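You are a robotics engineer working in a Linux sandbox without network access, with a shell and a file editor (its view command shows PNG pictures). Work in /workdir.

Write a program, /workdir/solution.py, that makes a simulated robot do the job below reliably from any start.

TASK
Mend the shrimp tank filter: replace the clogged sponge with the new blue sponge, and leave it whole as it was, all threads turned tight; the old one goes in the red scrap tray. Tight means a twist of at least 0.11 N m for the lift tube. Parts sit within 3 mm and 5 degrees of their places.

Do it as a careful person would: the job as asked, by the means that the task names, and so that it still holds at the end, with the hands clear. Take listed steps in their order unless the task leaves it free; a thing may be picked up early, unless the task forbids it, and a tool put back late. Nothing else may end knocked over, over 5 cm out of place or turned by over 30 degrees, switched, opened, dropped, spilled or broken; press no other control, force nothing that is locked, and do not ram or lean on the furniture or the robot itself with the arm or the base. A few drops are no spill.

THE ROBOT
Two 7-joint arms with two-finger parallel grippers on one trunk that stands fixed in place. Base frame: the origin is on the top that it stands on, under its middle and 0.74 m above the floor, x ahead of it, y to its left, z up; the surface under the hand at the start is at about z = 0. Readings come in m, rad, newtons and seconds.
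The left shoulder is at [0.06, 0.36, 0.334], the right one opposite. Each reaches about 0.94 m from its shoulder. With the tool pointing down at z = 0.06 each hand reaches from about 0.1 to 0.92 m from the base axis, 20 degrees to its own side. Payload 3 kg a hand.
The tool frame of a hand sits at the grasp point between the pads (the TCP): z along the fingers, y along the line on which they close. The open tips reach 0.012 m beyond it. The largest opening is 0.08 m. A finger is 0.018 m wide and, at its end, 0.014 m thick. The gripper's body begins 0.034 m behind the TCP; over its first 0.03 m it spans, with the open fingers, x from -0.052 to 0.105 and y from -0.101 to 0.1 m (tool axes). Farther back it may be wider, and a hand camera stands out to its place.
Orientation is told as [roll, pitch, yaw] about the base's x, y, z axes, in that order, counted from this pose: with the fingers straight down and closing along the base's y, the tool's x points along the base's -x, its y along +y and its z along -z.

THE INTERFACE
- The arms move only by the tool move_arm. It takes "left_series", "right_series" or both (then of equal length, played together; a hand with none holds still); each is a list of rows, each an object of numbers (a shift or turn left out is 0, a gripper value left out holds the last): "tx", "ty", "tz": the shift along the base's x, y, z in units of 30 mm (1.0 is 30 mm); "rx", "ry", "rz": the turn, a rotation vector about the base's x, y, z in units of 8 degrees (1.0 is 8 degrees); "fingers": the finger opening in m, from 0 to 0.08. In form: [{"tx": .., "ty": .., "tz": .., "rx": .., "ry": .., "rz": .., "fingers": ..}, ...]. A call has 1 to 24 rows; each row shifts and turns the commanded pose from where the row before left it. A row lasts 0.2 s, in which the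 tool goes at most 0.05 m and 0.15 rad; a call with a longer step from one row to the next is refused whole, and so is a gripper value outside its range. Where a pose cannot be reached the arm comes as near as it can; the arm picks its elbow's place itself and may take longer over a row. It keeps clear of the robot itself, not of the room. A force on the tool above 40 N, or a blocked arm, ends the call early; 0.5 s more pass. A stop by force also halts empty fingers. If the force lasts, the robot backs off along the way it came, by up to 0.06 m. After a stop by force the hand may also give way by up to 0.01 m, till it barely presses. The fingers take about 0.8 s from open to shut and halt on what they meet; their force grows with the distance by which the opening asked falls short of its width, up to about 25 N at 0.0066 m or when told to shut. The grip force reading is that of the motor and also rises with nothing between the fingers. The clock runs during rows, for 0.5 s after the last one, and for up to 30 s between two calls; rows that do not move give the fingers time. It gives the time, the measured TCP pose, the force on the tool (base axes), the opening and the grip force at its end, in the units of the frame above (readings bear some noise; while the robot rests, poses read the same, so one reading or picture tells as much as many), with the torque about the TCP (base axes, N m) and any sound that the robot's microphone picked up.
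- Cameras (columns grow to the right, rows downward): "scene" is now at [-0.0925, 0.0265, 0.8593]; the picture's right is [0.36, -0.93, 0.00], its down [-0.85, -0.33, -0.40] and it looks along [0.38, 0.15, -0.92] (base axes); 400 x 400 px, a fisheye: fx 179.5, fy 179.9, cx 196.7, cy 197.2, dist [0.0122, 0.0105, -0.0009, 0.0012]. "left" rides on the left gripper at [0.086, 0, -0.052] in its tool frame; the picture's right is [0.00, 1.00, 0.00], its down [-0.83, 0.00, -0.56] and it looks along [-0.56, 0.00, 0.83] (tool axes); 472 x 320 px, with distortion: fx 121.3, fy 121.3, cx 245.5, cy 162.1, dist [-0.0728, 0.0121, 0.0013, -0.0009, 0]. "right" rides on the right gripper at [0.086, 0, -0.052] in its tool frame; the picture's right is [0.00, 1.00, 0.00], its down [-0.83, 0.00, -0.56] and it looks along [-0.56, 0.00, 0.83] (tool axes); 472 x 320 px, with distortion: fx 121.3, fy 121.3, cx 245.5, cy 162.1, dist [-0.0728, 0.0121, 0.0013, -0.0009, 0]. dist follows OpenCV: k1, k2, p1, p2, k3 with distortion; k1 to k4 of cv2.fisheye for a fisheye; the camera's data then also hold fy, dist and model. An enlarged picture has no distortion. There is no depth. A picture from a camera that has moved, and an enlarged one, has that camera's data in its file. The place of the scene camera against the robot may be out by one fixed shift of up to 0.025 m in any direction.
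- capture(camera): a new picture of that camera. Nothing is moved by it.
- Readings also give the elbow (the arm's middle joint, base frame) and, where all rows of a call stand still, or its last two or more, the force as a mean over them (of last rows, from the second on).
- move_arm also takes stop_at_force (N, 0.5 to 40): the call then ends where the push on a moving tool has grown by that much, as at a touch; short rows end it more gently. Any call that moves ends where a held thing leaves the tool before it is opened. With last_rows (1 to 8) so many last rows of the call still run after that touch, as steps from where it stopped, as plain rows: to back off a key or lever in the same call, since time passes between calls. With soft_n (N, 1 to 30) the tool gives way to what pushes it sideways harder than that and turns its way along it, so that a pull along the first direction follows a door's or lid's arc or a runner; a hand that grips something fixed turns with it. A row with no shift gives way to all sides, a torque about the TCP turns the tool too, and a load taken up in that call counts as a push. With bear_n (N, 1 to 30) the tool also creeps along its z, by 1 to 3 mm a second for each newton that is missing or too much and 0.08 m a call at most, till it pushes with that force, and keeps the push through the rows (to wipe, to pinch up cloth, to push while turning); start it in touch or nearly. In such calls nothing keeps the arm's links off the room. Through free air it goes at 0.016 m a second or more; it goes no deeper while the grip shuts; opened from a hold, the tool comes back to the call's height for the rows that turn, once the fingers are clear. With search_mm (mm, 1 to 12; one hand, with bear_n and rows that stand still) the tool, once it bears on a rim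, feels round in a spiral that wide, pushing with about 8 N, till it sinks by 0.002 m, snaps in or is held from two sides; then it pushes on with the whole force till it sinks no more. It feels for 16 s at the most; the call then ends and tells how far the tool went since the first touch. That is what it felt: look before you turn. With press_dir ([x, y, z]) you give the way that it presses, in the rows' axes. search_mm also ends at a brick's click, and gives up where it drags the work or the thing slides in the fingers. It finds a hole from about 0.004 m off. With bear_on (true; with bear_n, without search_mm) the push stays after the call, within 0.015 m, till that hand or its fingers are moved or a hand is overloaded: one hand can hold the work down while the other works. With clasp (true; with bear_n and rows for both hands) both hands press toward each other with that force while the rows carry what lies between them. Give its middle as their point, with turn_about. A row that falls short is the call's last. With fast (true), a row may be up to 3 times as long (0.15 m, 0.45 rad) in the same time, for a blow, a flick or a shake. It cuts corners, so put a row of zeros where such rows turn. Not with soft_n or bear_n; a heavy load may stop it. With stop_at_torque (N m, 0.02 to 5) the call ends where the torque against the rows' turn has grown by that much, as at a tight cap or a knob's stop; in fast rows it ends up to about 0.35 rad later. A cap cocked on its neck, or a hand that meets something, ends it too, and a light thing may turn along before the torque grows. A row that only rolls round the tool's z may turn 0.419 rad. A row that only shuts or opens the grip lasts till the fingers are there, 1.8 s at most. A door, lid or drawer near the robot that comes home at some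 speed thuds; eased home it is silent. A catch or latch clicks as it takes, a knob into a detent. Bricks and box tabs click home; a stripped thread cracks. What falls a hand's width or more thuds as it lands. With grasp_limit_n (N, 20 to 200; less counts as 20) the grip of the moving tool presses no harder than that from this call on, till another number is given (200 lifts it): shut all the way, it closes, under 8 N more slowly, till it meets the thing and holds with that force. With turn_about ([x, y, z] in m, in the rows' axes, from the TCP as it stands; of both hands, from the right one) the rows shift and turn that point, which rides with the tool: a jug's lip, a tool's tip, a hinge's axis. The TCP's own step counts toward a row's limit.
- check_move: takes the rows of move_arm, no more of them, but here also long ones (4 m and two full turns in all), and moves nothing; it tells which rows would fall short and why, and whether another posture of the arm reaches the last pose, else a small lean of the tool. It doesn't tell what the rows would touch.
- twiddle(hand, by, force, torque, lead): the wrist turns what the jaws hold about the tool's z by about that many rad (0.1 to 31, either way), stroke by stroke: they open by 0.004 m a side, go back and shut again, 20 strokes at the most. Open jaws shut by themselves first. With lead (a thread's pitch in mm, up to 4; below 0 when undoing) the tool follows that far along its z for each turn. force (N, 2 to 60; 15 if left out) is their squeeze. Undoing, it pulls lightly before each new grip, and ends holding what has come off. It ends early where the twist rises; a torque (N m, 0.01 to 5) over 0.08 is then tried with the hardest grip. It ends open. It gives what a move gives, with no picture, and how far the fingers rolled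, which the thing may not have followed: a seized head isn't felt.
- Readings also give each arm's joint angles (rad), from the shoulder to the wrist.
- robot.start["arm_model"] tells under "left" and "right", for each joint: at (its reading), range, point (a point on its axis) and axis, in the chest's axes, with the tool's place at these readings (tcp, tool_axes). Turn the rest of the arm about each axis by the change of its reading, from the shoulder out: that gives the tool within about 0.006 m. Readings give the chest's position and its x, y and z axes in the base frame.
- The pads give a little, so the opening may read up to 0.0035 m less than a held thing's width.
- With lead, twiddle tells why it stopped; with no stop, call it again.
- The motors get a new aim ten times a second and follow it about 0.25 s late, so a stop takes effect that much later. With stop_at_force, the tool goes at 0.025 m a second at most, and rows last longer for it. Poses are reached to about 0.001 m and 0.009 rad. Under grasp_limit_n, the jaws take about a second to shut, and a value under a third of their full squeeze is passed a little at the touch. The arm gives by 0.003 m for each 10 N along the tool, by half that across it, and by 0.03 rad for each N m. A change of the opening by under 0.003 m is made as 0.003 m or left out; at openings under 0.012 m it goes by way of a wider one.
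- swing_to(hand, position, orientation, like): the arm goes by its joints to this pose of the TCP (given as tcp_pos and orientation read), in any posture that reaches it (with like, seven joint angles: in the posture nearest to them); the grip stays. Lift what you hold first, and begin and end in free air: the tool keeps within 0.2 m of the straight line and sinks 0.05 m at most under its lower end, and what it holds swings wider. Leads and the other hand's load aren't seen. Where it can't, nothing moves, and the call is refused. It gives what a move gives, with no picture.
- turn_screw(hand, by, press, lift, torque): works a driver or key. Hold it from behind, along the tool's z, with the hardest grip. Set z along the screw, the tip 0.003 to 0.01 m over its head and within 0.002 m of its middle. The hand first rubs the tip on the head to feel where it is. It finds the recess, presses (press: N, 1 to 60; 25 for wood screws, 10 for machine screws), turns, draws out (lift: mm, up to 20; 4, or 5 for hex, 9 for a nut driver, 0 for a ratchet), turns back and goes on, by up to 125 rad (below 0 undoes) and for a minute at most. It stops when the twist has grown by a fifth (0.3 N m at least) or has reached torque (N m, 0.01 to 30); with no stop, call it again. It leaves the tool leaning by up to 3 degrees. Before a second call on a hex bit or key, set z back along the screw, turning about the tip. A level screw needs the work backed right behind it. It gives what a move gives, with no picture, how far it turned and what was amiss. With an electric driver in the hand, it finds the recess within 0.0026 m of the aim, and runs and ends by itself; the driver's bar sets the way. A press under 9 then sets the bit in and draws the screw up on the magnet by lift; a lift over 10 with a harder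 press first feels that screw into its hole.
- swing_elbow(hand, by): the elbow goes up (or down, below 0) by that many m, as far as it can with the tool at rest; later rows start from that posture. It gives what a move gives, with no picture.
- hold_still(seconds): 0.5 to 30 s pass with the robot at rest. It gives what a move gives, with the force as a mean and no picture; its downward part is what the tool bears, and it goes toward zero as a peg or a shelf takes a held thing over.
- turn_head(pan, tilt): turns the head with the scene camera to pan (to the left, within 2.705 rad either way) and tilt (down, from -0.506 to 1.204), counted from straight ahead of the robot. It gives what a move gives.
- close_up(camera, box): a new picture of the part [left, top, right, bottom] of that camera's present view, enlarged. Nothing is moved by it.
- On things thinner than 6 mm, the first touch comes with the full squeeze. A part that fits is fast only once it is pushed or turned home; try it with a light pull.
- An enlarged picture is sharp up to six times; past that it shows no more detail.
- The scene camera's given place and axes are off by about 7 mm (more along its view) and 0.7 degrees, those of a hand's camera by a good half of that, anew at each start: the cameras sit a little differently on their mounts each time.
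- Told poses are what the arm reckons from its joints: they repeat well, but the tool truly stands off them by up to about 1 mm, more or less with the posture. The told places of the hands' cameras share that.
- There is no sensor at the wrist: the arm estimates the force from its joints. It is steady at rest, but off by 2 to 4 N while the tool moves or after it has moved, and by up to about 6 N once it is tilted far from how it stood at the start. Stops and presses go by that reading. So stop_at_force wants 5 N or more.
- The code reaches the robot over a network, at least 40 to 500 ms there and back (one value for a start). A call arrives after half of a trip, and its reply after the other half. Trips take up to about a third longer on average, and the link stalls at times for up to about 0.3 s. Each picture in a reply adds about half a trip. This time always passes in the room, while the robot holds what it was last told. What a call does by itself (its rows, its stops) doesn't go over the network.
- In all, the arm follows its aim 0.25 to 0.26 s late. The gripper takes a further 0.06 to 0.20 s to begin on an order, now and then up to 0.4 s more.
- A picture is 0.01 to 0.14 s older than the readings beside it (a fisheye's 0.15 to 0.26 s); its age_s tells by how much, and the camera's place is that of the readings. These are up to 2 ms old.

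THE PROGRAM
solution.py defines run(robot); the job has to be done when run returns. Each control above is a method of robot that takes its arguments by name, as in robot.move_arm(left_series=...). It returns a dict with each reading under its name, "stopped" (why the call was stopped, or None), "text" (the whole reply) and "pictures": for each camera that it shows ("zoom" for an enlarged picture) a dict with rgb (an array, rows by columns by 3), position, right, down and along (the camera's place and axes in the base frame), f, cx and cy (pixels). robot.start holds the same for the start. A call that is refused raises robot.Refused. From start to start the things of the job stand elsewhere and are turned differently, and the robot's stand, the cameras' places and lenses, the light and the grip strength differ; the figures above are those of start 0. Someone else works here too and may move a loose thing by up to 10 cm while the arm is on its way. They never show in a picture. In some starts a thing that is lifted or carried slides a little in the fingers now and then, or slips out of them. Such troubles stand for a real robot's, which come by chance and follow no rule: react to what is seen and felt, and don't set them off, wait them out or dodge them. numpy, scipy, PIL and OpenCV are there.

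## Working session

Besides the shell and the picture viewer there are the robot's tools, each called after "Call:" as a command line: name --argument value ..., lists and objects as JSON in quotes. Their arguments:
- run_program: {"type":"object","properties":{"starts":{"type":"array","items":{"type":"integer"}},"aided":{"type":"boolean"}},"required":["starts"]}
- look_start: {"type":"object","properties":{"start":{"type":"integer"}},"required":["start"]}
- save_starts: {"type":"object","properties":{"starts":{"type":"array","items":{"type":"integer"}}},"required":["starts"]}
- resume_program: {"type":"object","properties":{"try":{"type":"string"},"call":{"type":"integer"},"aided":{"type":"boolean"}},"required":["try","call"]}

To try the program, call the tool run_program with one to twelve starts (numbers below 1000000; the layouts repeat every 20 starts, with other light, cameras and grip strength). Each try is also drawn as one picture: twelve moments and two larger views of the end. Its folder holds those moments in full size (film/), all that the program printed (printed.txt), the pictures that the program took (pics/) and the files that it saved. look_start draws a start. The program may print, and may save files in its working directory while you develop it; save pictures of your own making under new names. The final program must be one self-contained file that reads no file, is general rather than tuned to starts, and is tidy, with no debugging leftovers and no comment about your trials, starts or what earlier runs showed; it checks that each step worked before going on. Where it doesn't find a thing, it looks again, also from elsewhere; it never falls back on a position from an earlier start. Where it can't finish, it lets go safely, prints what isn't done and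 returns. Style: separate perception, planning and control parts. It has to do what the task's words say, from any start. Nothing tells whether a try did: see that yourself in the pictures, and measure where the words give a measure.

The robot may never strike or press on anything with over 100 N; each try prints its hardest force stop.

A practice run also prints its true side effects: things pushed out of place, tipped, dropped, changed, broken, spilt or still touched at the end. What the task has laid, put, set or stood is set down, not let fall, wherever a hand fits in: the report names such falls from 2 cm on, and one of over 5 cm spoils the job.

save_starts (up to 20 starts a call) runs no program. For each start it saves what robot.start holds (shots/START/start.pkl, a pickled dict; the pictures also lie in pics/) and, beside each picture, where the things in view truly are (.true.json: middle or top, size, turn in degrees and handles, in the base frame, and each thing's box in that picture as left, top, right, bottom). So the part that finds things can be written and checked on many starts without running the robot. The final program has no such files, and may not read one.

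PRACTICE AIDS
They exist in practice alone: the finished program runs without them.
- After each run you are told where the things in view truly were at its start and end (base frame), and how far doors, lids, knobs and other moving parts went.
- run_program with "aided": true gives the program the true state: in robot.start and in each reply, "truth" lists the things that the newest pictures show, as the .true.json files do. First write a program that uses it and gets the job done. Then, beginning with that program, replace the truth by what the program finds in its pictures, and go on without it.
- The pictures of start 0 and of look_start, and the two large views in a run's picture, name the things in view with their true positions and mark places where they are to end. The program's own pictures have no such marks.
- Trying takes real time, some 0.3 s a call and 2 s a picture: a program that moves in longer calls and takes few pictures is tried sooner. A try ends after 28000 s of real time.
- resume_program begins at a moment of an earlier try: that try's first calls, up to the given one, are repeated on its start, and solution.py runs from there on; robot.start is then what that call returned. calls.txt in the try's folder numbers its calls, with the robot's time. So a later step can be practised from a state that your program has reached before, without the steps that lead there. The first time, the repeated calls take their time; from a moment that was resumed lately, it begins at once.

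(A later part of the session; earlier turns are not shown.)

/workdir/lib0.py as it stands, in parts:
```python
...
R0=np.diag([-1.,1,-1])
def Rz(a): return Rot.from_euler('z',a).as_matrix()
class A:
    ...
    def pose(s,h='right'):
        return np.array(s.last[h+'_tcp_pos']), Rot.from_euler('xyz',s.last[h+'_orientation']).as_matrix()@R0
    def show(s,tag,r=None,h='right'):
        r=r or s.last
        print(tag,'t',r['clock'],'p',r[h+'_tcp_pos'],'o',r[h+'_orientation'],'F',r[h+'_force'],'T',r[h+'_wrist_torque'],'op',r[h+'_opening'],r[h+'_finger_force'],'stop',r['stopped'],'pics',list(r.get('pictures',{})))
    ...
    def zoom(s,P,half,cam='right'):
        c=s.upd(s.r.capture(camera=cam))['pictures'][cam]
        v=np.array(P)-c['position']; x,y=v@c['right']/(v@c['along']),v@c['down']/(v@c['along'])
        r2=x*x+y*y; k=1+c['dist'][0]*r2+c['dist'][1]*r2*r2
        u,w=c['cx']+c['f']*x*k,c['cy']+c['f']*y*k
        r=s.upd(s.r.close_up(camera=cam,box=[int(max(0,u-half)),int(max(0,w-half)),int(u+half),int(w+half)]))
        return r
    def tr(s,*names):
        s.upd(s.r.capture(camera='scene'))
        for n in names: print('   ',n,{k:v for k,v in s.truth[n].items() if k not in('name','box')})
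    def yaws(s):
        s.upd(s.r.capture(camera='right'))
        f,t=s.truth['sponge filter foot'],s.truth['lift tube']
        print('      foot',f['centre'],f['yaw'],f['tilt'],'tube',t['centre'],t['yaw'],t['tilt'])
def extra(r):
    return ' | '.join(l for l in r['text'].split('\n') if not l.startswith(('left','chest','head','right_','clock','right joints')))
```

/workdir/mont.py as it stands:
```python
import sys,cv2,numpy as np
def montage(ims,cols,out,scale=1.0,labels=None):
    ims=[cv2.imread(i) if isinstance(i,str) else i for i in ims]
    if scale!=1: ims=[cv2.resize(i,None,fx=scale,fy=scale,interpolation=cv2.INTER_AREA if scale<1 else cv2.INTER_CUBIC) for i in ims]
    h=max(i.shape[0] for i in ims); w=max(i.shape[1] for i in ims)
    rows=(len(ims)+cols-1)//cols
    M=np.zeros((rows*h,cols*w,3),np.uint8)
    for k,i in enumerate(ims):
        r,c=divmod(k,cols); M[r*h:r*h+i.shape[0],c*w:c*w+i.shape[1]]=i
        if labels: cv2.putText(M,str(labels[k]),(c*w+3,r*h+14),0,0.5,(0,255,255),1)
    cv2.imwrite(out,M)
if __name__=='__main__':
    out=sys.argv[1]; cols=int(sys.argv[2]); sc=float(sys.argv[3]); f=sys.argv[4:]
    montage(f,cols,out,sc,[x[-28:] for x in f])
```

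Call:
run_program --starts '[2]'

```text
start 2: the program ran to its end; ended at 12 s after 11 calls; force stops 0; side effects: none; picture: runs/006_start2/film.png
truly, at the start (base frame, m): sponge filter foot middle [0.234, 0.142, 0.068], turned -55.0 degrees; filter stone basket middle [0.234, 0.142, 0.032], turned -55.0 degrees; blue sponge middle [0.373, 0.008, 0.018], turned 37.0 degrees; white sponge middle [0.234, 0.142, 0.093], turned -55.0 degrees; filter top plate middle [0.234, 0.142, 0.114], turned -55.0 degrees; lift tube middle [0.234, 0.142, 0.157], turned -55.0 degrees; clogged sponge middle [0.234, 0.142, 0.062], turned -55.0 degrees; filter scrap top [0.517, -0.101, 0.004], turned -53.0 degrees; sponge filter leaflet middle [0.458, 0.272, 0.133], turned -38.0 degrees; red scrap tray middle [0.517, -0.101, 0.015], turned -53.0 degrees
truly, at the end (base frame, m): sponge filter foot middle [0.234, 0.142, 0.068], turned -55.0 degrees; filter stone basket middle [0.234, 0.142, 0.032], turned -55.0 degrees; blue sponge middle [0.373, 0.008, 0.018], turned 37.0 degrees; white sponge middle [0.234, 0.142, 0.093], turned -55.0 degrees; filter top plate middle [0.234, 0.142, 0.114], turned -55.0 degrees; lift tube middle [0.234, 0.142, 0.157], turned -55.0 degrees; clogged sponge middle [0.234, 0.142, 0.062], turned -55.0 degrees; filter scrap top [0.517, -0.101, 0.004], turned -53.0 degrees; sponge filter leaflet middle [0.458, 0.272, 0.133], turned -38.0 degrees
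y t 3.9 p [0.4501, 0.0004, 0.45] o [0.75, -0.004, 1.574] F [0.6, -0.8, 0.1] T [0.05, 0.0, 0.05] op 0.0799 0.1 stop None pics []
[0.073, 0.377, 0.632, 1.367, 0.288, 2.032, -0.785]
x t 6.8 p [0.45, -0.0004, 0.4501] o [0.0, 0.752, -0.005] F [0.7, 0.2, 0.7] T [0.0, -0.02, 0.12] op 0.0799 0.0 stop None pics []
[0.808, 0.339, -0.307, 1.346, 0.504, 2.121, 0.609]
-x t 11.9 p [0.45, 0.0001, 0.4499] o [0.002, -0.756, 3.14] F [1.1, -0.2, 0.8] T [0.05, 0.0, 0.02] op 0.0799 0.1 stop None pics []
[0.056, 0.386, 0.656, 1.365, 0.283, 2.035, -2.342]
```

```bash
cd /workdir; d=$(ls -d runs/* | tail -1); cat $d/printed.txt; cat $d/pics/*zoom.json; python3 mont.py v/a.png 3 1.6 $(ls $d/pics/*zoom*.png)
```

```text
y t 3.9 p [0.4501, 0.0004, 0.45] o [0.75, -0.004, 1.574] F [0.6, -0.8, 0.1] T [0.05, 0.0, 0.05] op 0.0799 0.1 stop None pics []
[0.073, 0.377, 0.632, 1.367, 0.288, 2.032, -0.785]
x t 6.8 p [0.45, -0.0004, 0.4501] o [0.0, 0.752, -0.005] F [0.7, 0.2, 0.7] T [0.0, -0.02, 0.12] op 0.0799 0.0 stop None pics []
[0.808, 0.339, -0.307, 1.346, 0.504, 2.121, 0.609]
-x t 11.9 p [0.45, 0.0001, 0.4499] o [0.002, -0.756, 3.14] F [1.1, -0.2, 0.8] T [0.05, 0.0, 0.02] op 0.0799 0.1 stop None pics []
[0.056, 0.386, 0.656, 1.365, 0.283, 2.035, -2.342]
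{"position": [-0.0443, 0.0001, 0.9129], "right": [0.0015, -1.0, 0.0], "down": [-0.5659, -0.0008, -0.8245], "along": [0.8245, 0.0012, -0.5659], "f": 959.6, "cx": 169.6, "cy": 121.7, "age_s": 0.205}{"position": [-0.0443, 0.0001, 0.9129], "right": [0.0014, -1.0, 0.0], "down": [-0.5659, -0.0008, -0.8245], "along": [0.8245, 0.0012, -0.5659], "f": 961.1, "cx": 204.0, "cy": 127.7, "age_s": 0.2}{"position": [-0.0443, 0.0001, 0.9129], "right": [0.0014, -1.0, 0.0], "down": [-0.5659, -0.0008, -0.8245], "along": [0.8245, 0.0012, -0.5659], "f": 959.6, "cx": 203.7, "cy": 122.3, "age_s": 0.198}
```

View /workdir/v/a.png

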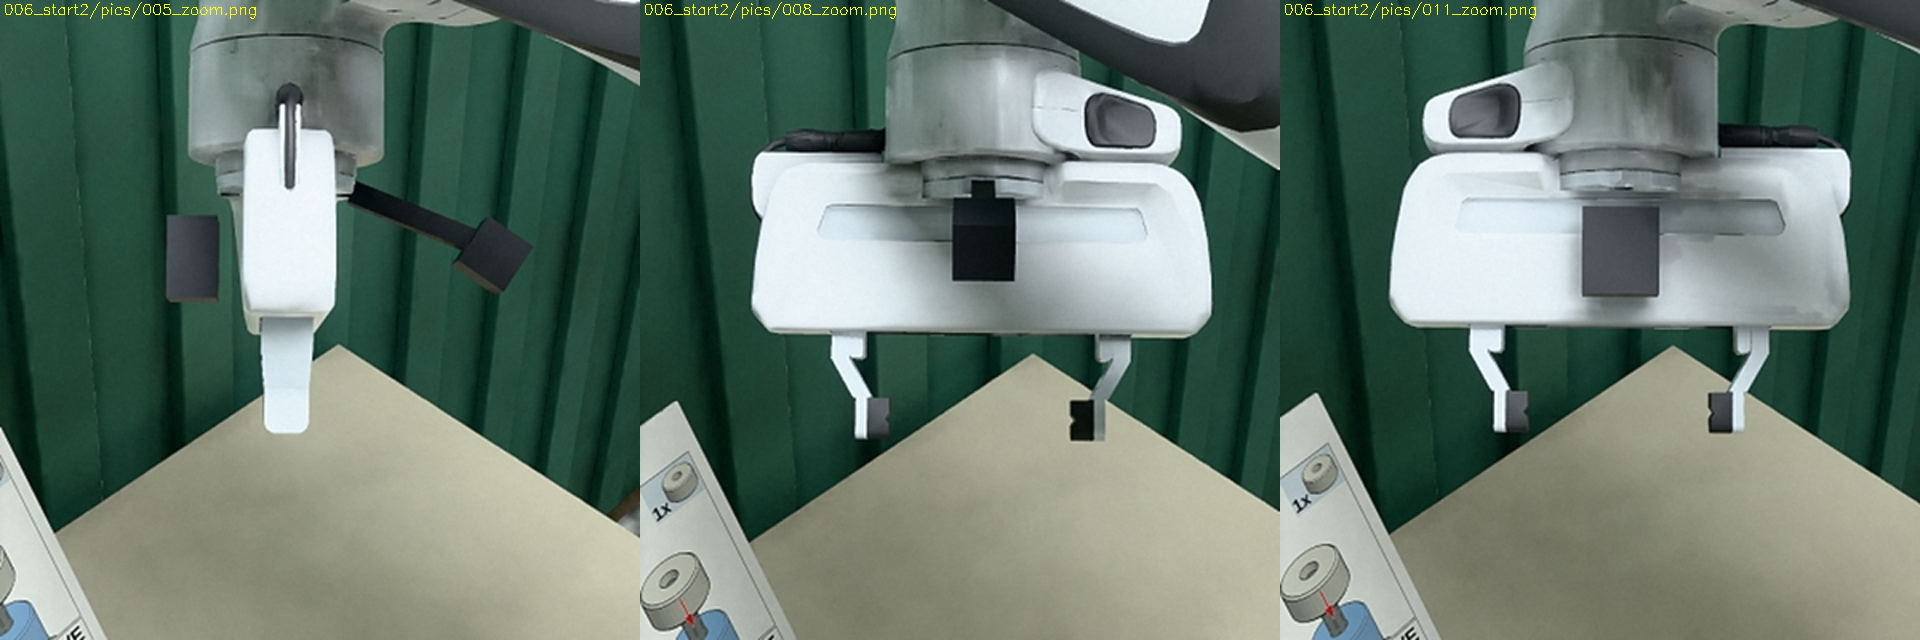

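```bash
cd /workdir; cat >> lib0.py <<'E'
def tilted(phi,th):
    z=np.array([np.sin(th)*np.cos(phi),np.sin(th)*np.sin(phi),-np.cos(th)])
    x=np.array([np.cos(th)*np.cos(phi),np.cos(th)*np.sin(phi),np.sin(th)])
    return np.c_[x,np.cross(z,x),z]
def az(p): return np.arctan2(p[1]+0.36,p[0]-0.06)
class B(A):
    """tracks the commanded pose"""
    def __init__(s,robot):
        A.__init__(s,robot); s.cp,s.cR=s.pose()
    def sync(s): s.cp,s.cR=s.pose()
    def to(s,p=None,R=None,step=0.03,fingers=None,still=0,spin=None,rstep=0.14,**kw):
        p=s.cp.copy() if p is None else np.array(p,float)
        if spin is not None: R=Rz(spin)@s.cR; rv=np.array([0,0,spin])
        else:
            R=s.cR if R is None else R
            rv=Rot.from_matrix(R@s.cR.T).as_rotvec()
        n=int(max(1,np.ceil(np.linalg.norm(p-s.cp)/step),np.ceil(np.linalg.norm(rv)/rstep)))
        d=(p-s.cp)/n/0.03; w=np.degrees(rv)/n/8
        row={k:float(v) for k,v in zip(('tx','ty','tz','rx','ry','rz'),(*d,*w))}
        if fingers is not None: row['fingers']=fingers
        rows=[row]*n+[{}]*still
        for i in range(0,len(rows),24):
            r=s.rows(rows[i:i+24],**kw)
            if r['stopped']: s.sync(); return r
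        s.cp,s.cR=p,R
        return r
    def by(s,d,**kw): return s.to(s.cp+np.array(d),**kw)
    def grip(s,w,**kw): return s.rows([{'fingers':w}],**kw)
    def T(s,n): return np.array(s.truth[n]['centre'])
E
cat lib0.py > solution.py; cat >> solution.py <<'E'
def run(robot):
    a=B(robot)
    F=a.T('sponge filter foot')[:2]
    yaw=az(F)
    a.to([*F,0.25],Rz(yaw)@R0); a.show('above')
    z=0.171
    a.to([*F,z],step=0.015); a.show('down')
    for s in range(9):
        a.grip(0); a.show('  shut')
        a.to([*F,z-0.003],still=2); a.show('  press')
        a.to([*F,z-0.0015],spin=np.pi,still=2); a.show('undo'); print(extra(a.last))
        z=a.pose()[0][2]
        a.to([*F,z],still=2); a.show('  ease'); a.yaws()
        if s==8: break
        a.grip(0.04); a.show('  open')
        a.to(spin=-np.pi,rstep=0.4); a.show('  back')
    a.by([0,0,0.03],step=0.005); a.show('lift'); a.yaws()
    a.zoom([*F,0.14],40)
    a.to(spin=-np.pi/2,rstep=0.4)
    a.to([0.20,-0.0,a.cp[2]]); a.show('moved')
    a.to([0.20,-0.0,0.075]); a.show('moved')
    a.to([0.20,-0.0,0.04],step=0.003,stop_at_force=6); a.show('set')
    a.grip(0.06)
    a.by([0,0,0.15]); a.tr('lift tube','filter top plate')
E
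```

```text
(no output)
```

Call:
run_program --starts '[2]' --aided true

```text
start 2: the program ran to its end; ended at 138 s after 83 calls; force stops 0; side effects: none; picture: runs/007_start2/film.png
truly, at the start (base frame, m): sponge filter foot middle [0.234, 0.142, 0.068], turned -55.0 degrees; filter stone basket middle [0.234, 0.142, 0.032], turned -55.0 degrees; blue sponge middle [0.373, 0.008, 0.018], turned 37.0 degrees; white sponge middle [0.234, 0.142, 0.093], turned -55.0 degrees; filter top plate middle [0.234, 0.142, 0.114], turned -55.0 degrees; lift tube middle [0.234, 0.142, 0.157], turned -55.0 degrees; clogged sponge middle [0.234, 0.142, 0.062], turned -55.0 degrees; filter scrap top [0.517, -0.101, 0.004], turned -53.0 degrees; sponge filter leaflet middle [0.458, 0.272, 0.133], turned -38.0 degrees; red scrap tray middle [0.517, -0.101, 0.015], turned -53.0 degrees
truly, at the end (base frame, m): sponge filter foot middle [0.235, 0.141, 0.068], turned -123.0 degrees; filter stone basket middle [0.235, 0.141, 0.032], turned -123.0 degrees; blue sponge middle [0.373, 0.008, 0.018], turned 37.0 degrees; white sponge middle [0.235, 0.141, 0.093], turned -124.0 degrees; filter top plate middle [0.234, 0.141, 0.114], turned -124.0 degrees; lift tube middle [0.2, -0.002, 0.035], turned -31.0 degrees; clogged sponge middle [0.235, 0.141, 0.062], turned -124.0 degrees; filter scrap top [0.517, -0.101, 0.004], turned -53.0 degrees; sponge filter leaflet middle [0.458, 0.272, 0.133], turned -38.0 degrees; red scrap tray middle [0.517, -0.101, 0.015], turned -53.0 degrees
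.19, 0.0] op 0.0199 31.4 stop None pics []
  press t 104.2 p [0.2345, 0.1418, 0.2044] o [0.002, -0.002, 1.251] F [-0.6, -2.3, 7.1] T [-0.18, 0.23, 0.0] op 0.0199 30.9 stop None pics []
undo t 110.4 p [0.2345, 0.1417, 0.2034] o [-0.003, 0.0, -1.897] F [0.4, -0.2, -0.3] T [-0.03, 0.1, -0.15] op 0.0199 31.0 stop None pics []

  ease t 111.6 p [0.2344, 0.1413, 0.21] o [-0.003, 0.0, -1.897] F [-0.3, 1.0, -0.4] T [-0.16, 0.05, -0.15] op 0.0199 30.5 stop None pics []
      foot [0.235, 0.141, 0.068] 91.0 0 tube [0.234, 0.141, 0.173] -87.0 0
  open t 112.7 p [0.2344, 0.1414, 0.21] o [-0.003, 0.0, -1.888] F [0.0, 0.0, 0.1] T [-0.1, 0.09, -0.13] op 0.0399 0.0 stop None pics []
  back t 114.9 p [0.2346, 0.1413, 0.2103] o [0.0, 0.002, 1.244] F [0.7, 0.9, -0.7] T [-0.27, 0.1, 0.01] op 0.0399 0.1 stop None pics []
  shut t 116.1 p [0.2346, 0.1413, 0.2102] o [0.0, 0.002, 1.248] F [0.4, 1.2, -0.6] T [-0.21, 0.07, -0.04] op 0.0193 31.0 stop None pics []
  press t 117.3 p [0.2346, 0.1415, 0.2102] o [0.0, 0.002, 1.248] F [-0.9, -1.7, 6.8] T [-0.19, 0.1, -0.02] op 0.0193 30.9 stop None pics []
undo t 125.1 p [0.2344, 0.1417, 0.2093] o [0.0, 0.003, -1.89] F [-1.0, 0.1, -0.4] T [-0.17, -0.01, 0.07] op 0.0196 31.2 stop None pics []

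  ease t 126.3 p [0.2346, 0.1414, 0.2168] o [0.0, 0.003, -1.89] F [-0.4, 0.5, 0.1] T [-0.31, 0.17, -0.04] op 0.0196 30.9 stop None pics []
      foot [0.235, 0.141, 0.068] -123.0 0 tube [0.235, 0.141, 0.175] 59.0 0
lift t 128.2 p [0.2348, 0.1416, 0.247] o [0.0, 0.003, -1.89] F [0.4, 0.8, -0.5] T [-0.26, 0.25, -0.25] op 0.0196 31.3 stop None pics []
      foot [0.235, 0.141, 0.068] -123.0 0 tube [0.235, 0.141, 0.204] 59.0 0
moved t 131.7 p [0.2004, -0.0008, 0.2466] o [-0.004, 0.0, 2.824] F [0.6, -0.9, -1.1] T [0.15, 0.14, -0.2] op 0.0196 31.1 stop None pics []
moved t 133.5 p [0.2005, -0.0004, 0.0821] o [-0.002, 0.0, 2.826] F [0.2, 0.0, -0.5] T [-0.32, -0.07, -0.05] op 0.0196 30.3 stop None pics []
set t 134.9 p [0.2006, -0.0008, 0.0772] o [0.0, 0.0, 2.824] F [-0.2, -0.3, 0.3] T [-0.41, -0.14, 0.0] op 0.0196 30.5 stop stopped in row 4 (right hand): the force on the tool changed by as much as was asked; the commanded pose now lies on the row's line, as far along as the tool got pics []
    lift tube {'centre': [0.2, -0.002, 0.035], 'size': [0.032, 0.032, 0.07], 'yaw': -31.0, 'tilt': 0, 'foot_top_z': [0.0, 0.07]}
    filter top plate {'centre': [0.234, 0.141, 0.114], 'size': [0.056, 0.056, 0.016], 'yaw': -124.0, 'tilt': 0, 'foot_top_z': [0.106, 0.122]}
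```

```bash
cd /workdir; d=$(ls -d runs/* | tail -1); cat $d/printed.txt | cut -c1-200 | grep -v '^$' | sed 's/ pics \[\]//; s/ stop None//'; tail -3 $d/calls.txt
```

```text
above t 4.3 p [0.2338, 0.1418, 0.2506] o [-0.002, 0.0, 1.241] F [0.9, -1.1, 0.0] T [0.07, 0.03, 0.17] op 0.0799 0.0
down t 6.1 p [0.2345, 0.1416, 0.1714] o [-0.002, 0.002, 1.239] F [0.8, 0.4, 0.5] T [0.04, 0.27, -0.02] op 0.0799 0.1
  shut t 7.5 p [0.2344, 0.1414, 0.1711] o [-0.002, 0.002, 1.237] F [0.0, -0.4, 0.8] T [0.08, 0.25, 0.01] op 0.0207 31.3
  press t 8.7 p [0.2345, 0.1415, 0.1711] o [-0.002, 0.002, 1.237] F [-0.9, -3.3, 8.2] T [0.03, 0.3, 0.0] op 0.0207 31.4
undo t 14.9 p [0.2348, 0.1427, 0.1725] o [-0.002, 0.005, -1.909] F [0.5, 1.6, 3.2] T [-0.12, 0.09, 0.07] op 0.0207 31.1
  ease t 16.1 p [0.2345, 0.1419, 0.1728] o [-0.002, 0.008, -1.908] F [1.1, 1.5, -2.8] T [0.04, 0.12, 0.04] op 0.0207 30.9
      foot [0.234, 0.141, 0.068] -55.0 0 tube [0.234, 0.141, 0.159] 125.0 0
  open t 17.2 p [0.2345, 0.1417, 0.1738] o [0.003, 0.002, -1.899] F [0.6, 0.2, 0.5] T [-0.12, 0.15, 0.03] op 0.0398 0.0
  back t 19.4 p [0.235, 0.1412, 0.1734] o [0.002, 0.0, 1.229] F [0.2, -0.7, 0.8] T [0.0, 0.09, -0.06] op 0.0398 0.0
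  shut t 20.6 p [0.2347, 0.1413, 0.1734] o [0.002, 0.0, 1.241] F [-1.3, -0.7, 0.3] T [-0.06, -0.07, -0.11] op 0.0207 30.8
  press t 21.9 p [0.2347, 0.1414, 0.1734] o [0.002, 0.0, 1.241] F [-1.9, -2.5, 5.4] T [-0.09, -0.03, -0.12] op 0.0207 30.7
undo t 28.1 p [0.2351, 0.1416, 0.1748] o [0.0, 0.002, -1.903] F [0.4, -2.8, 5.7] T [0.04, 0.25, 0.23] op 0.0207 31.3
  ease t 29.2 p [0.2345, 0.1411, 0.1749] o [0.0, 0.002, -1.903] F [1.5, 0.3, -5.8] T [-0.03, 0.29, 0.18] op 0.0207 30.4
      foot [0.234, 0.14, 0.068] -55.0 0 tube [0.234, 0.14, 0.16] -55.0 0
  open t 31.4 p [0.2347, 0.1412, 0.1747] o [0.0, 0.002, -1.903] F [2.0, 0.0, -0.2] T [0.02, 0.34, 0.17] op 0.0398 0.0
  back t 33.6 p [0.2347, 0.1414, 0.1768] o [0.002, -0.003, 1.236] F [0.3, 0.3, -0.2] T [-0.03, 0.07, 0.05] op 0.0398 0.0
  shut t 34.8 p [0.2347, 0.1414, 0.1768] o [0.002, -0.003, 1.241] F [0.5, 0.7, -0.7] T [-0.06, 0.06, 0.02] op 0.0207 31.1
  press t 36.0 p [0.2347, 0.1415, 0.1768] o [0.002, -0.002, 1.241] F [-0.5, -1.9, 6.6] T [-0.13, 0.13, 0.02] op 0.0207 30.2
undo t 42.2 p [0.2347, 0.1408, 0.1783] o [-0.002, 0.0, -1.9] F [-0.3, -3.4, 5.8] T [-0.1, 0.09, -0.09] op 0.0207 31.5
  ease t 43.5 p [0.2345, 0.1415, 0.1795] o [-0.004, 0.002, -1.901] F [1.0, -0.5, -5.6] T [0.0, 0.17, -0.13] op 0.0207 30.6
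      foot [0.234, 0.142, 0.069] -55.0 0 tube [0.234, 0.141, 0.163] 126.0 0
  open t 45.0 p [0.2345, 0.1417, 0.1795] o [-0.002, 0.003, -1.901] F [1.1, -0.3, -2.1] T [-0.08, 0.17, -0.14] op 0.0398 0.0
  back t 47.2 p [0.2346, 0.1411, 0.1813] o [-0.002, 0.0, 1.236] F [0.5, -0.1, 0.3] T [-0.01, 0.01, 0.18] op 0.0398 0.1
  shut t 48.6 p [0.2342, 0.1413, 0.1812] o [-0.002, 0.0, 1.241] F [-0.3, 0.9, -0.5] T [-0.1, -0.03, 0.17] op 0.0207 31.6
  press t 49.8 p [0.2342, 0.1414, 0.1812] o [-0.002, 0.002, 1.239] F [-1.3, -1.9, 6.7] T [-0.19, 0.04, 0.16] op 0.0207 31.3
undo t 56.0 p [0.2348, 0.1429, 0.1825] o [-0.004, 0.003, -1.902] F [-1.2, -0.6, 5.3] T [0.0, 0.0, -0.01] op 0.0207 30.5
  ease t 57.2 p [0.2348, 0.1415, 0.184] o [-0.002, 0.002, -1.904] F [0.5, -0.2, -5.8] T [0.0, 0.06, -0.04] op 0.0207 31.3
      foot [0.235, 0.14, 0.069] -55.0 0 tube [0.235, 0.14, 0.164] -54.0 0
  open t 59.0 p [0.2349, 0.1415, 0.184] o [-0.002, 0.002, -1.904] F [1.0, -0.3, 0.0] T [-0.03, 0.16, -0.02] op 0.0398 0.0
  back t 61.2 p [0.2347, 0.1415, 0.186] o [0.0, -0.002, 1.234] F [0.2, 0.0, -0.2] T [-0.08, 0.07, 0.17] op 0.0398 0.0
  shut t 62.4 p [0.2348, 0.1415, 0.1861] o [0.0, -0.002, 1.244] F [0.8, 0.0, -0.4] T [-0.07, 0.02, 0.11] op 0.0207 31.8
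  press t 63.6 p [0.2349, 0.1416, 0.1861] o [0.0, -0.002, 1.244] F [-0.6, -2.9, 7.3] T [-0.16, 0.1, 0.1] op 0.0207 31.0
undo t 69.8 p [0.2355, 0.1414, 0.1875] o [0.0, -0.002, -1.899] F [1.2, -2.8, 4.7] T [-0.17, 0.13, -0.01] op 0.0207 30.6
  ease t 71.0 p [0.2343, 0.1409, 0.1898] o [0.002, -0.002, -1.899] F [-0.2, 0.9, -5.7] T [-0.22, 0.0, 0.02] op 0.0207 31.0
      foot [0.235, 0.141, 0.07] -53.0 0 tube [0.234, 0.141, 0.167] 126.0 0
  open t 72.6 p [0.2343, 0.1409, 0.1902] o [0.002, 0.0, -1.899] F [-0.2, 0.3, 0.5] T [-0.16, 0.0, 0.04] op 0.0398 0.1
  back t 74.8 p [0.2347, 0.1414, 0.1914] o [0.002, 0.0, 1.239] F [0.6, -0.4, -0.6] T [-0.11, 0.07, 0.06] op 0.0398 0.1
  shut t 76.0 p [0.2348, 0.1415, 0.1914] o [0.002, -0.002, 1.243] F [0.8, -0.5, -0.3] T [-0.09, 0.07, 0.0] op 0.0207 30.7
  press t 77.2 p [0.2348, 0.1416, 0.1914] o [0.002, 0.0, 1.243] F [0.6, -1.5, 3.7] T [-0.1, 0.04, 0.0] op 0.0207 30.8
undo t 83.4 p [0.2347, 0.1411, 0.1928] o [0.002, 0.0, -1.9] F [0.5, -1.9, 6.3] T [-0.07, 0.31, -0.06] op 0.0207 30.6
  ease t 84.6 p [0.2341, 0.1415, 0.196] o [0.002, 0.0, -1.9] F [0.1, -0.4, -7.5] T [0.08, 0.16, -0.1] op 0.0206 31.1
      foot [0.234, 0.141, 0.071] -53.0 0 tube [0.234, 0.141, 0.169] -54.0 0
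  open t 86.4 p [0.2341, 0.1413, 0.1962] o [0.002, 0.0, -1.9] F [0.1, -1.2, -0.1] T [0.14, 0.21, -0.06] op 0.0396 0.0
  back t 88.6 p [0.2346, 0.1415, 0.1981] o [-0.002, -0.002, 1.241] F [0.1, 0.1, -0.8] T [-0.29, 0.14, 0.08] op 0.0396 0.0
  shut t 89.8 p [0.2346, 0.1415, 0.198] o [-0.002, -0.002, 1.244] F [0.5, -0.4, -1.2] T [-0.23, 0.17, 0.08] op 0.0202 30.4
  press t 91.0 p [0.2347, 0.1417, 0.198] o [-0.002, 0.0, 1.246] F [-0.7, -3.4, 6.9] T [-0.37, 0.24, 0.06] op 0.0202 30.8
undo t 97.2 p [0.2344, 0.1412, 0.1981] o [0.0, -0.003, -1.894] F [0.1, -1.4, 3.1] T [-0.23, 0.09, 0.07] op 0.0202 31.5
  ease t 98.4 p [0.2345, 0.1418, 0.204] o [0.002, -0.003, -1.896] F [0.3, 0.2, -0.4] T [-0.06, 0.04, 0.06] op 0.0202 31.7
      foot [0.234, 0.141, 0.068] -53.0 0 tube [0.235, 0.142, 0.172] 127.0 0
  open t 99.6 p [0.2344, 0.1418, 0.2039] o [0.002, -0.003, -1.896] F [0.3, 0.2, -0.2] T [-0.06, 0.03, 0.06] op 0.04 0.1
  back t 101.8 p [0.2345, 0.1415, 0.2044] o [0.002, 0.0, 1.238] F [-0.5, 0.4, 0.3] T [-0.16, 0.11, 0.01] op 0.04 0.2
  shut t 103.0 p [0.2344, 0.1416, 0.2044] o [0.002, -0.002, 1.251] F [0.2, 0.4, -0.2] T [-0.13, 0.19, 0.0] op 0.0199 31.4
  press t 104.2 p [0.2345, 0.1418, 0.2044] o [0.002, -0.002, 1.251] F [-0.6, -2.3, 7.1] T [-0.18, 0.23, 0.0] op 0.0199 30.9
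undo t 110.4 p [0.2345, 0.1417, 0.2034] o [-0.003, 0.0, -1.897] F [0.4, -0.2, -0.3] T [-0.03, 0.1, -0.15] op 0.0199 31.0
  ease t 111.6 p [0.2344, 0.1413, 0.21] o [-0.003, 0.0, -1.897] F [-0.3, 1.0, -0.4] T [-0.16, 0.05, -0.15] op 0.0199 30.5
      foot [0.235, 0.141, 0.068] 91.0 0 tube [0.234, 0.141, 0.173] -87.0 0
  open t 112.7 p [0.2344, 0.1414, 0.21] o [-0.003, 0.0, -1.888] F [0.0, 0.0, 0.1] T [-0.1, 0.09, -0.13] op 0.0399 0.0
  back t 114.9 p [0.2346, 0.1413, 0.2103] o [0.0, 0.002, 1.244] F [0.7, 0.9, -0.7] T [-0.27, 0.1, 0.01] op 0.0399 0.1
  shut t 116.1 p [0.2346, 0.1413, 0.2102] o [0.0, 0.002, 1.248] F [0.4, 1.2, -0.6] T [-0.21, 0.07, -0.04] op 0.0193 31.0
  press t 117.3 p [0.2346, 0.1415, 0.2102] o [0.0, 0.002, 1.248] F [-0.9, -1.7, 6.8] T [-0.19, 0.1, -0.02] op 0.0193 30.9
undo t 125.1 p [0.2344, 0.1417, 0.2093] o [0.0, 0.003, -1.89] F [-1.0, 0.1, -0.4] T [-0.17, -0.01, 0.07] op 0.0196 31.2
  ease t 126.3 p [0.2346, 0.1414, 0.2168] o [0.0, 0.003, -1.89] F [-0.4, 0.5, 0.1] T [-0.31, 0.17, -0.04] op 0.0196 30.9
      foot [0.235, 0.141, 0.068] -123.0 0 tube [0.235, 0.141, 0.175] 59.0 0
lift t 128.2 p [0.2348, 0.1416, 0.247] o [0.0, 0.003, -1.89] F [0.4, 0.8, -0.5] T [-0.26, 0.25, -0.25] op 0.0196 31.3
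      foot [0.235, 0.141, 0.068] -123.0 0 tube [0.235, 0.141, 0.204] 59.0 0
moved t 131.7 p [0.2004, -0.0008, 0.2466] o [-0.004, 0.0, 2.824] F [0.6, -0.9, -1.1] T [0.15, 0.14, -0.2] op 0.0196 31.1
moved t 133.5 p [0.2005, -0.0004, 0.0821] o [-0.002, 0.0, 2.826] F [0.2, 0.0, -0.5] T [-0.32, -0.07, -0.05] op 0.0196 30.3
set t 134.9 p [0.2006, -0.0008, 0.0772] o [0.0, 0.0, 2.824] F [-0.2, -0.3, 0.3] T [-0.41, -0.14, 0.0] op 0.0196 30.5 stop stopped in row 4 (right hand): the force on the tool changed by as much as was
    lift tube {'centre': [0.2, -0.002, 0.035], 'size': [0.032, 0.032, 0.07], 'yaw': -31.0, 'tilt': 0, 'foot_top_z': [0.0, 0.07]}
    filter top plate {'centre': [0.234, 0.141, 0.114], 'size': [0.056, 0.056, 0.016], 'yaw': -124.0, 'tilt': 0, 'foot_top_z': [0.106, 0.122]}
81 136.1 s move_arm
82 138.0 s move_arm
83 138.1 s capture
```

```bash
cd /workdir; cat lib0.py > solution.py; cat >> solution.py <<'E'
def run(robot):
    a=B(robot)
    a.tr('sponge filter foot')
    F=a.T('sponge filter foot')[:2]
    yaw=az(F)+np.pi
    a.to([*F,0.2],Rz(yaw)@R0,fingers=0.08); a.show('above'); print(a.last['right_joint angles'])
    a.sync()
    a.to([*F,0.15],step=0.015); a.zoom([*F,0.12],35)
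    a.sync(); a.to([*F,0.1245],step=0.01); a.show('down')
    a.zoom([*F,0.115],45)
    a.grip(0); a.show('shut')
    a.by([0,0,0.04],step=0.005); a.show('lift'); a.zoom([*F,0.135],45)
    a.tr('filter top plate','white sponge')
    P=[0.28,-0.05]
    a.to([*P,0.165]); a.to([*P,0.03]); a.sync(); a.to([*P,0.01],step=0.002,stop_at_force=5); a.show('set')
    a.grip(0.06); a.sync(); a.by([0,0,0.04],step=0.01); a.zoom([*P,0.01],40); a.by([0,0,0.14]); a.tr('filter top plate')
    a.to([*F,0.2],fingers=0.08); a.sync()
    a.to([*F,0.15],step=0.015); a.zoom([*F,0.12],35)
    a.sync(); a.to([*F,0.105],step=0.01); a.show('down')
    for w in (0.058,0.054,0.051,0.048,0.044):
        a.grip(w); a.show('grip %g'%w)
    a.zoom([*F,0.10],55)
    for k in range(5):
        a.by([0,0,0.004],step=0.002,still=2); a.show('lift')
    a.by([0,0,0.05],step=0.005); a.show('lift'); a.zoom([*F,0.14],50)
    a.tr('white sponge','clogged sponge','sponge filter foot')
    P=[0.36,-0.12]
    a.to([*P,0.175]); a.to([*P,0.04]); a.sync(); a.to([*P,0.02],step=0.002,stop_at_force=5); a.show('set')
    a.grip(0.08); a.sync(); a.by([0,0,0.04],step=0.01); a.zoom([*P,0.02],40); a.by([0,0,0.14]); a.tr('white sponge')
    R=tilted(az(F),np.radians(45))
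    a.to([*F,0.2],R); a.show('tilted'); print(a.last['right_joint angles']); a.sync()
    a.to([*F,0.15],step=0.015); a.zoom([*F,0.1],35)
    a.sync(); a.to([*F,0.11],step=0.01,stop_at_force=6); a.show('down');  a.zoom([*F,0.1],40)
    a.sync(); a.to([*F,0.07],step=0.005,stop_at_force=6); a.show('down'); print(a.last['right_joint angles']); a.zoom([*F,0.08],50)
    for w in (0.054,0.050,0.046):
        a.grip(w); a.show('grip %g'%w)
    for k in range(3):
        a.by([0,0,0.004],step=0.002,still=2); a.show('lift')
    a.by([0,0,0.05],step=0.005); a.show('lift'); a.zoom([*F,0.14],50)
    a.by([0,0,0.04],step=0.005); a.show('lift'); a.zoom([*F,0.18],50)
    a.tr('clogged sponge','sponge filter foot','filter stone basket')
E
```

```text
(no output)
```

Call:
resume_program --try "007_start2" --call 83 --aided true

```text
start 2: the program ran to its end; ended at 218 s after 75 calls; force stops 1, the hardest at 79 N; side effects: filter worn is still touched; picture: runs/008_start2/film.png
truly, at the start (base frame, m): sponge filter foot middle [0.234, 0.142, 0.068], turned -55.0 degrees; filter stone basket middle [0.234, 0.142, 0.032], turned -55.0 degrees; blue sponge middle [0.373, 0.008, 0.018], turned 37.0 degrees; white sponge middle [0.234, 0.142, 0.093], turned -55.0 degrees; filter top plate middle [0.234, 0.142, 0.114], turned -55.0 degrees; lift tube middle [0.234, 0.142, 0.157], turned -55.0 degrees; clogged sponge middle [0.234, 0.142, 0.062], turned -55.0 degrees; filter scrap top [0.517, -0.101, 0.004], turned -53.0 degrees; sponge filter leaflet middle [0.458, 0.272, 0.133], turned -38.0 degrees; red scrap tray middle [0.517, -0.101, 0.015], turned -53.0 degrees
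truly, at the end (base frame, m): sponge filter foot middle [0.23, 0.132, 0.068], turned -126.0 degrees; filter stone basket middle [0.23, 0.132, 0.032], turned -126.0 degrees; blue sponge middle [0.373, 0.008, 0.018], turned 37.0 degrees; white sponge middle [0.359, -0.122, 0.013], turned -120.0 degrees; filter top plate middle [0.284, -0.052, 0.008], turned -123.0 degrees; lift tube middle [0.2, -0.001, 0.035], turned -31.0 degrees; clogged sponge middle [0.232, 0.134, 0.152], turned -120.0 degrees; filter scrap top [0.517, -0.101, 0.004], turned -53.0 degrees; sponge filter leaflet middle [0.458, 0.272, 0.133], turned -38.0 degrees; red scrap tray middle [0.517, -0.101, 0.015], turned -53.0 degrees
stopped in row 9 (right hand): the force on the tool changed by as much as was asked; the commanded pose now lies on the row's line, as far along as the tool got pics []
    white sponge {'centre': [0.359, -0.122, 0.013], 'size': [0.056, 0.056, 0.026], 'yaw': -120.0, 'tilt': 0, 'foot_top_z': [0.0, 0.026]}
tilted t 196.4 p [0.2351, 0.1414, 0.1997] o [-0.005, 0.787, -1.913] F [-0.4, 0.4, -1.6] T [-0.05, -0.1, -0.08] op 0.0797 0.1 stop None pics []
[2.759, -0.991, -1.669, 2.494, -2.19, 0.663, -1.728]
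down t 200.3 p [0.2362, 0.1412, 0.1097] o [-0.004, 0.787, -1.911] F [0.9, 1.6, -1.2] T [-0.37, 0.02, 0.14] op 0.0797 0.1 stop None pics []
down t 202.8 p [0.2348, 0.1413, 0.0694] o [-0.004, 0.787, -1.911] F [-0.5, 0.4, -0.6] T [-0.16, 0.15, 0.06] op 0.0797 0.1 stop None pics []
[2.857, -1.386, -1.951, 2.428, -2.592, 0.836, -1.751]
grip 0.054 t 204.5 p [0.2347, 0.1412, 0.0694] o [-0.004, 0.787, -1.911] F [-0.5, 0.1, -0.9] T [-0.16, 0.14, 0.07] op 0.0538 0.6 stop stopped in row 1 (right hand): the held thing left the tool; the commanded pose is now the measured one pics []
grip 0.05 t 206.2 p [0.2348, 0.1414, 0.0695] o [-0.004, 0.787, -1.911] F [-0.5, 0.1, -1.5] T [-0.1, 0.08, 0.07] op 0.0507 3.1 stop None pics []
grip 0.046 t 207.2 p [0.2352, 0.1415, 0.0695] o [-0.002, 0.787, -1.908] F [-0.4, 1.6, -1.7] T [-0.04, 0.06, 0.15] op 0.0501 17.3 stop None pics []
lift t 208.8 p [0.2347, 0.1417, 0.0736] o [-0.004, 0.787, -1.911] F [1.1, 0.4, -1.5] T [-0.1, 0.17, -0.06] op 0.0496 15.4 stop None pics []
lift t 210.4 p [0.2351, 0.1415, 0.0768] o [-0.004, 0.785, -1.911] F [0.2, 2.1, -3.0] T [-0.31, -0.09, -0.14] op 0.0491 13.9 stop None pics []
lift t 212.0 p [0.2347, 0.1412, 0.0809] o [-0.004, 0.785, -1.911] F [-0.7, 1.7, -4.0] T [-0.27, 0.02, -0.18] op 0.0491 14.4 stop None pics []
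lift t 214.6 p [0.2343, 0.1417, 0.1301] o [-0.004, 0.787, -1.911] F [-1.1, 0.3, -4.6] T [-0.29, -0.02, -0.2] op 0.0498 16.6 stop None pics []
lift t 217.2 p [0.235, 0.141, 0.1704] o [-0.005, 0.787, -1.911] F [0.5, -0.4, -2.2] T [-0.18, 0.05, -0.12] op 0.047 2.2 stop None pics []
    clogged sponge {'centre': [0.232, 0.134, 0.152], 'size': [0.056, 0.056, 0.036], 'yaw': -120.0, 'tilt': 3, 'foot_top_z': [0.133, 0.172]}
    sponge filter foot {'centre': [0.23, 0.132, 0.068], 'size': [0.116, 0.116, 0.136], 'yaw': -126.0, 'tilt': 0, 'foot_top_z': [0.0, 0.136]}
    filter stone basket {'centre': [0.23, 0.132, 0.032], 'size': [0.056, 0.056, 0.024], 'yaw': -126.0, 'tilt': 0, 'foot_top_z': [0.02, 0.044]}
```

```bash
cd /workdir; d=$(ls -d runs/* | tail -1); echo $d; cat $d/printed.txt | cut -c1-200 | grep -v '^$' | sed 's/ pics \[\]//; s/ stop None//'; tail -3 $d/calls.txt; python3 mont.py v/a.png 4 1 $(ls $d/pics/*zoom*.png | tail -13)
```

```text
runs/008_start2
    sponge filter foot {'centre': [0.235, 0.141, 0.068], 'size': [0.116, 0.116, 0.136], 'yaw': -123.0, 'tilt': 0, 'foot_top_z': [0.0, 0.136]}
above t 141.3 p [0.2351, 0.1411, 0.1992] o [0.003, -0.003, -1.906] F [1.5, 0.2, -0.3] T [-0.09, 0.07, -0.2] op 0.0797 0.0
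[0.335, 0.222, 0.904, 2.264, -0.258, 0.761, -2.96]
down t 144.3 p [0.2353, 0.1416, 0.1248] o [0.002, -0.002, -1.909] F [0.6, 0.5, 0.2] T [-0.02, 0.15, 0.12] op 0.0797 0.1
shut t 146.0 p [0.2354, 0.1414, 0.1249] o [0.002, -0.002, -1.909] F [0.7, 0.5, 0.2] T [-0.02, 0.17, 0.12] op 0.0287 31.6
lift t 148.4 p [0.2355, 0.1413, 0.165] o [0.003, -0.002, -1.909] F [-0.6, 0.1, 0.3] T [-0.06, 0.14, -0.03] op 0.0287 31.6
    filter top plate {'centre': [0.235, 0.141, 0.154], 'size': [0.056, 0.056, 0.016], 'yaw': -124.0, 'tilt': 0, 'foot_top_z': [0.146, 0.162]}
    white sponge {'centre': [0.235, 0.141, 0.093], 'size': [0.056, 0.056, 0.026], 'yaw': -124.0, 'tilt': 0, 'foot_top_z': [0.08, 0.106]}
set t 153.8 p [0.2798, -0.0493, 0.0353] o [-0.005, 0.004, -1.909] F [0.5, 0.5, -0.3] T [-0.09, 0.18, -0.01] op 0.0287 31.0 stop stopped in row 3 (right hand): the force on the tool changed by as much 
    filter top plate {'centre': [0.284, -0.052, 0.008], 'size': [0.056, 0.056, 0.016], 'yaw': -123.0, 'tilt': 0, 'foot_top_z': [0.0, 0.016]}
down t 163.7 p [0.2352, 0.1416, 0.106] o [0.0, -0.003, -1.911] F [0.3, 0.0, -1.1] T [-0.15, 0.19, -0.09] op 0.0797 0.0
grip 0.058 t 164.9 p [0.2351, 0.1416, 0.1061] o [0.0, -0.003, -1.911] F [0.3, 0.1, -1.1] T [-0.15, 0.19, -0.09] op 0.0577 0.1
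grip 0.054 t 166.3 p [0.2352, 0.1416, 0.1061] o [0.0, -0.003, -1.911] F [0.4, 0.1, -0.9] T [-0.15, 0.19, -0.09] op 0.054 1.3
grip 0.051 t 167.4 p [0.2351, 0.1417, 0.1062] o [0.0, -0.003, -1.911] F [0.1, 0.1, -0.5] T [-0.14, 0.22, -0.1] op 0.0507 1.1 stop stopped in row 1 (right hand): the held thing left the tool; the comma
grip 0.048 t 168.4 p [0.235, 0.1416, 0.1062] o [0.0, -0.003, -1.911] F [-0.4, -0.6, -0.8] T [-0.17, 0.17, -0.09] op 0.05 7.3
grip 0.044 t 169.4 p [0.235, 0.1415, 0.1062] o [0.0, -0.003, -1.909] F [0.1, 0.0, -1.0] T [-0.15, 0.2, -0.09] op 0.0491 19.6
lift t 171.3 p [0.2347, 0.1412, 0.1092] o [0.0, -0.003, -1.909] F [0.7, -0.9, -1.8] T [-0.14, 0.32, -0.07] op 0.0491 19.5
lift t 172.9 p [0.2353, 0.1415, 0.1129] o [-0.002, -0.002, -1.909] F [0.5, -1.3, -5.2] T [-0.09, 0.31, -0.09] op 0.0491 19.3
lift t 174.5 p [0.2354, 0.1411, 0.117] o [0.0, -0.004, -1.909] F [0.9, -0.4, -3.7] T [-0.23, 0.39, -0.03] op 0.049 18.4
lift t 176.1 p [0.2348, 0.1419, 0.1211] o [0.0, -0.004, -1.911] F [0.1, 1.0, -3.5] T [-0.28, 0.12, -0.14] op 0.0491 19.8
lift t 177.5 p [0.2342, 0.1416, 0.1255] o [0.0, -0.004, -1.911] F [-1.0, 0.5, -3.1] T [-0.18, 0.24, -0.12] op 0.049 18.3
lift t 179.5 p [0.2354, 0.1419, 0.1635] o [0.0, -0.002, -1.911] F [0.5, -0.6, 0.1] T [-0.12, 0.01, -0.05] op 0.0437 2.2 stop stopped in row 8 (right hand): the held thing left the tool; the commanded 
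    white sponge {'centre': [0.235, 0.14, 0.15], 'size': [0.056, 0.056, 0.026], 'yaw': -120.0, 'tilt': 0, 'foot_top_z': [0.137, 0.163]}
    clogged sponge {'centre': [0.235, 0.139, 0.062], 'size': [0.056, 0.056, 0.036], 'yaw': -130.0, 'tilt': 0, 'foot_top_z': [0.044, 0.08]}
    sponge filter foot {'centre': [0.234, 0.14, 0.068], 'size': [0.116, 0.116, 0.136], 'yaw': -129.0, 'tilt': 0, 'foot_top_z': [0.0, 0.136]}
set t 188.8 p [0.3603, -0.1203, 0.0261] o [0.0, -0.003, -1.911] F [1.0, -0.4, -0.2] T [-0.11, 0.31, 0.03] op 0.0435 2.1 stop stopped in row 9 (right hand): the force on the tool changed by as much as 
    white sponge {'centre': [0.359, -0.122, 0.013], 'size': [0.056, 0.056, 0.026], 'yaw': -120.0, 'tilt': 0, 'foot_top_z': [0.0, 0.026]}
tilted t 196.4 p [0.2351, 0.1414, 0.1997] o [-0.005, 0.787, -1.913] F [-0.4, 0.4, -1.6] T [-0.05, -0.1, -0.08] op 0.0797 0.1
[2.759, -0.991, -1.669, 2.494, -2.19, 0.663, -1.728]
down t 200.3 p [0.2362, 0.1412, 0.1097] o [-0.004, 0.787, -1.911] F [0.9, 1.6, -1.2] T [-0.37, 0.02, 0.14] op 0.0797 0.1
down t 202.8 p [0.2348, 0.1413, 0.0694] o [-0.004, 0.787, -1.911] F [-0.5, 0.4, -0.6] T [-0.16, 0.15, 0.06] op 0.0797 0.1
[2.857, -1.386, -1.951, 2.428, -2.592, 0.836, -1.751]
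grip 0.054 t 204.5 p [0.2347, 0.1412, 0.0694] o [-0.004, 0.787, -1.911] F [-0.5, 0.1, -0.9] T [-0.16, 0.14, 0.07] op 0.0538 0.6 stop stopped in row 1 (right hand): the held thing left the tool; the co
grip 0.05 t 206.2 p [0.2348, 0.1414, 0.0695] o [-0.004, 0.787, -1.911] F [-0.5, 0.1, -1.5] T [-0.1, 0.08, 0.07] op 0.0507 3.1
grip 0.046 t 207.2 p [0.2352, 0.1415, 0.0695] o [-0.002, 0.787, -1.908] F [-0.4, 1.6, -1.7] T [-0.04, 0.06, 0.15] op 0.0501 17.3
lift t 208.8 p [0.2347, 0.1417, 0.0736] o [-0.004, 0.787, -1.911] F [1.1, 0.4, -1.5] T [-0.1, 0.17, -0.06] op 0.0496 15.4
lift t 210.4 p [0.2351, 0.1415, 0.0768] o [-0.004, 0.785, -1.911] F [0.2, 2.1, -3.0] T [-0.31, -0.09, -0.14] op 0.0491 13.9
lift t 212.0 p [0.2347, 0.1412, 0.0809] o [-0.004, 0.785, -1.911] F [-0.7, 1.7, -4.0] T [-0.27, 0.02, -0.18] op 0.0491 14.4
lift t 214.6 p [0.2343, 0.1417, 0.1301] o [-0.004, 0.787, -1.911] F [-1.1, 0.3, -4.6] T [-0.29, -0.02, -0.2] op 0.0498 16.6
lift t 217.2 p [0.235, 0.141, 0.1704] o [-0.005, 0.787, -1.911] F [0.5, -0.4, -2.2] T [-0.18, 0.05, -0.12] op 0.047 2.2
    clogged sponge {'centre': [0.232, 0.134, 0.152], 'size': [0.056, 0.056, 0.036], 'yaw': -120.0, 'tilt': 3, 'foot_top_z': [0.133, 0.172]}
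    sponge filter foot {'centre': [0.23, 0.132, 0.068], 'size': [0.116, 0.116, 0.136], 'yaw': -126.0, 'tilt': 0, 'foot_top_z': [0.0, 0.136]}
    filter stone basket {'centre': [0.23, 0.132, 0.032], 'size': [0.056, 0.056, 0.024], 'yaw': -126.0, 'tilt': 0, 'foot_top_z': [0.02, 0.044]}
156 217.3 s capture
157 217.5 s close_up
158 217.6 s capture
```

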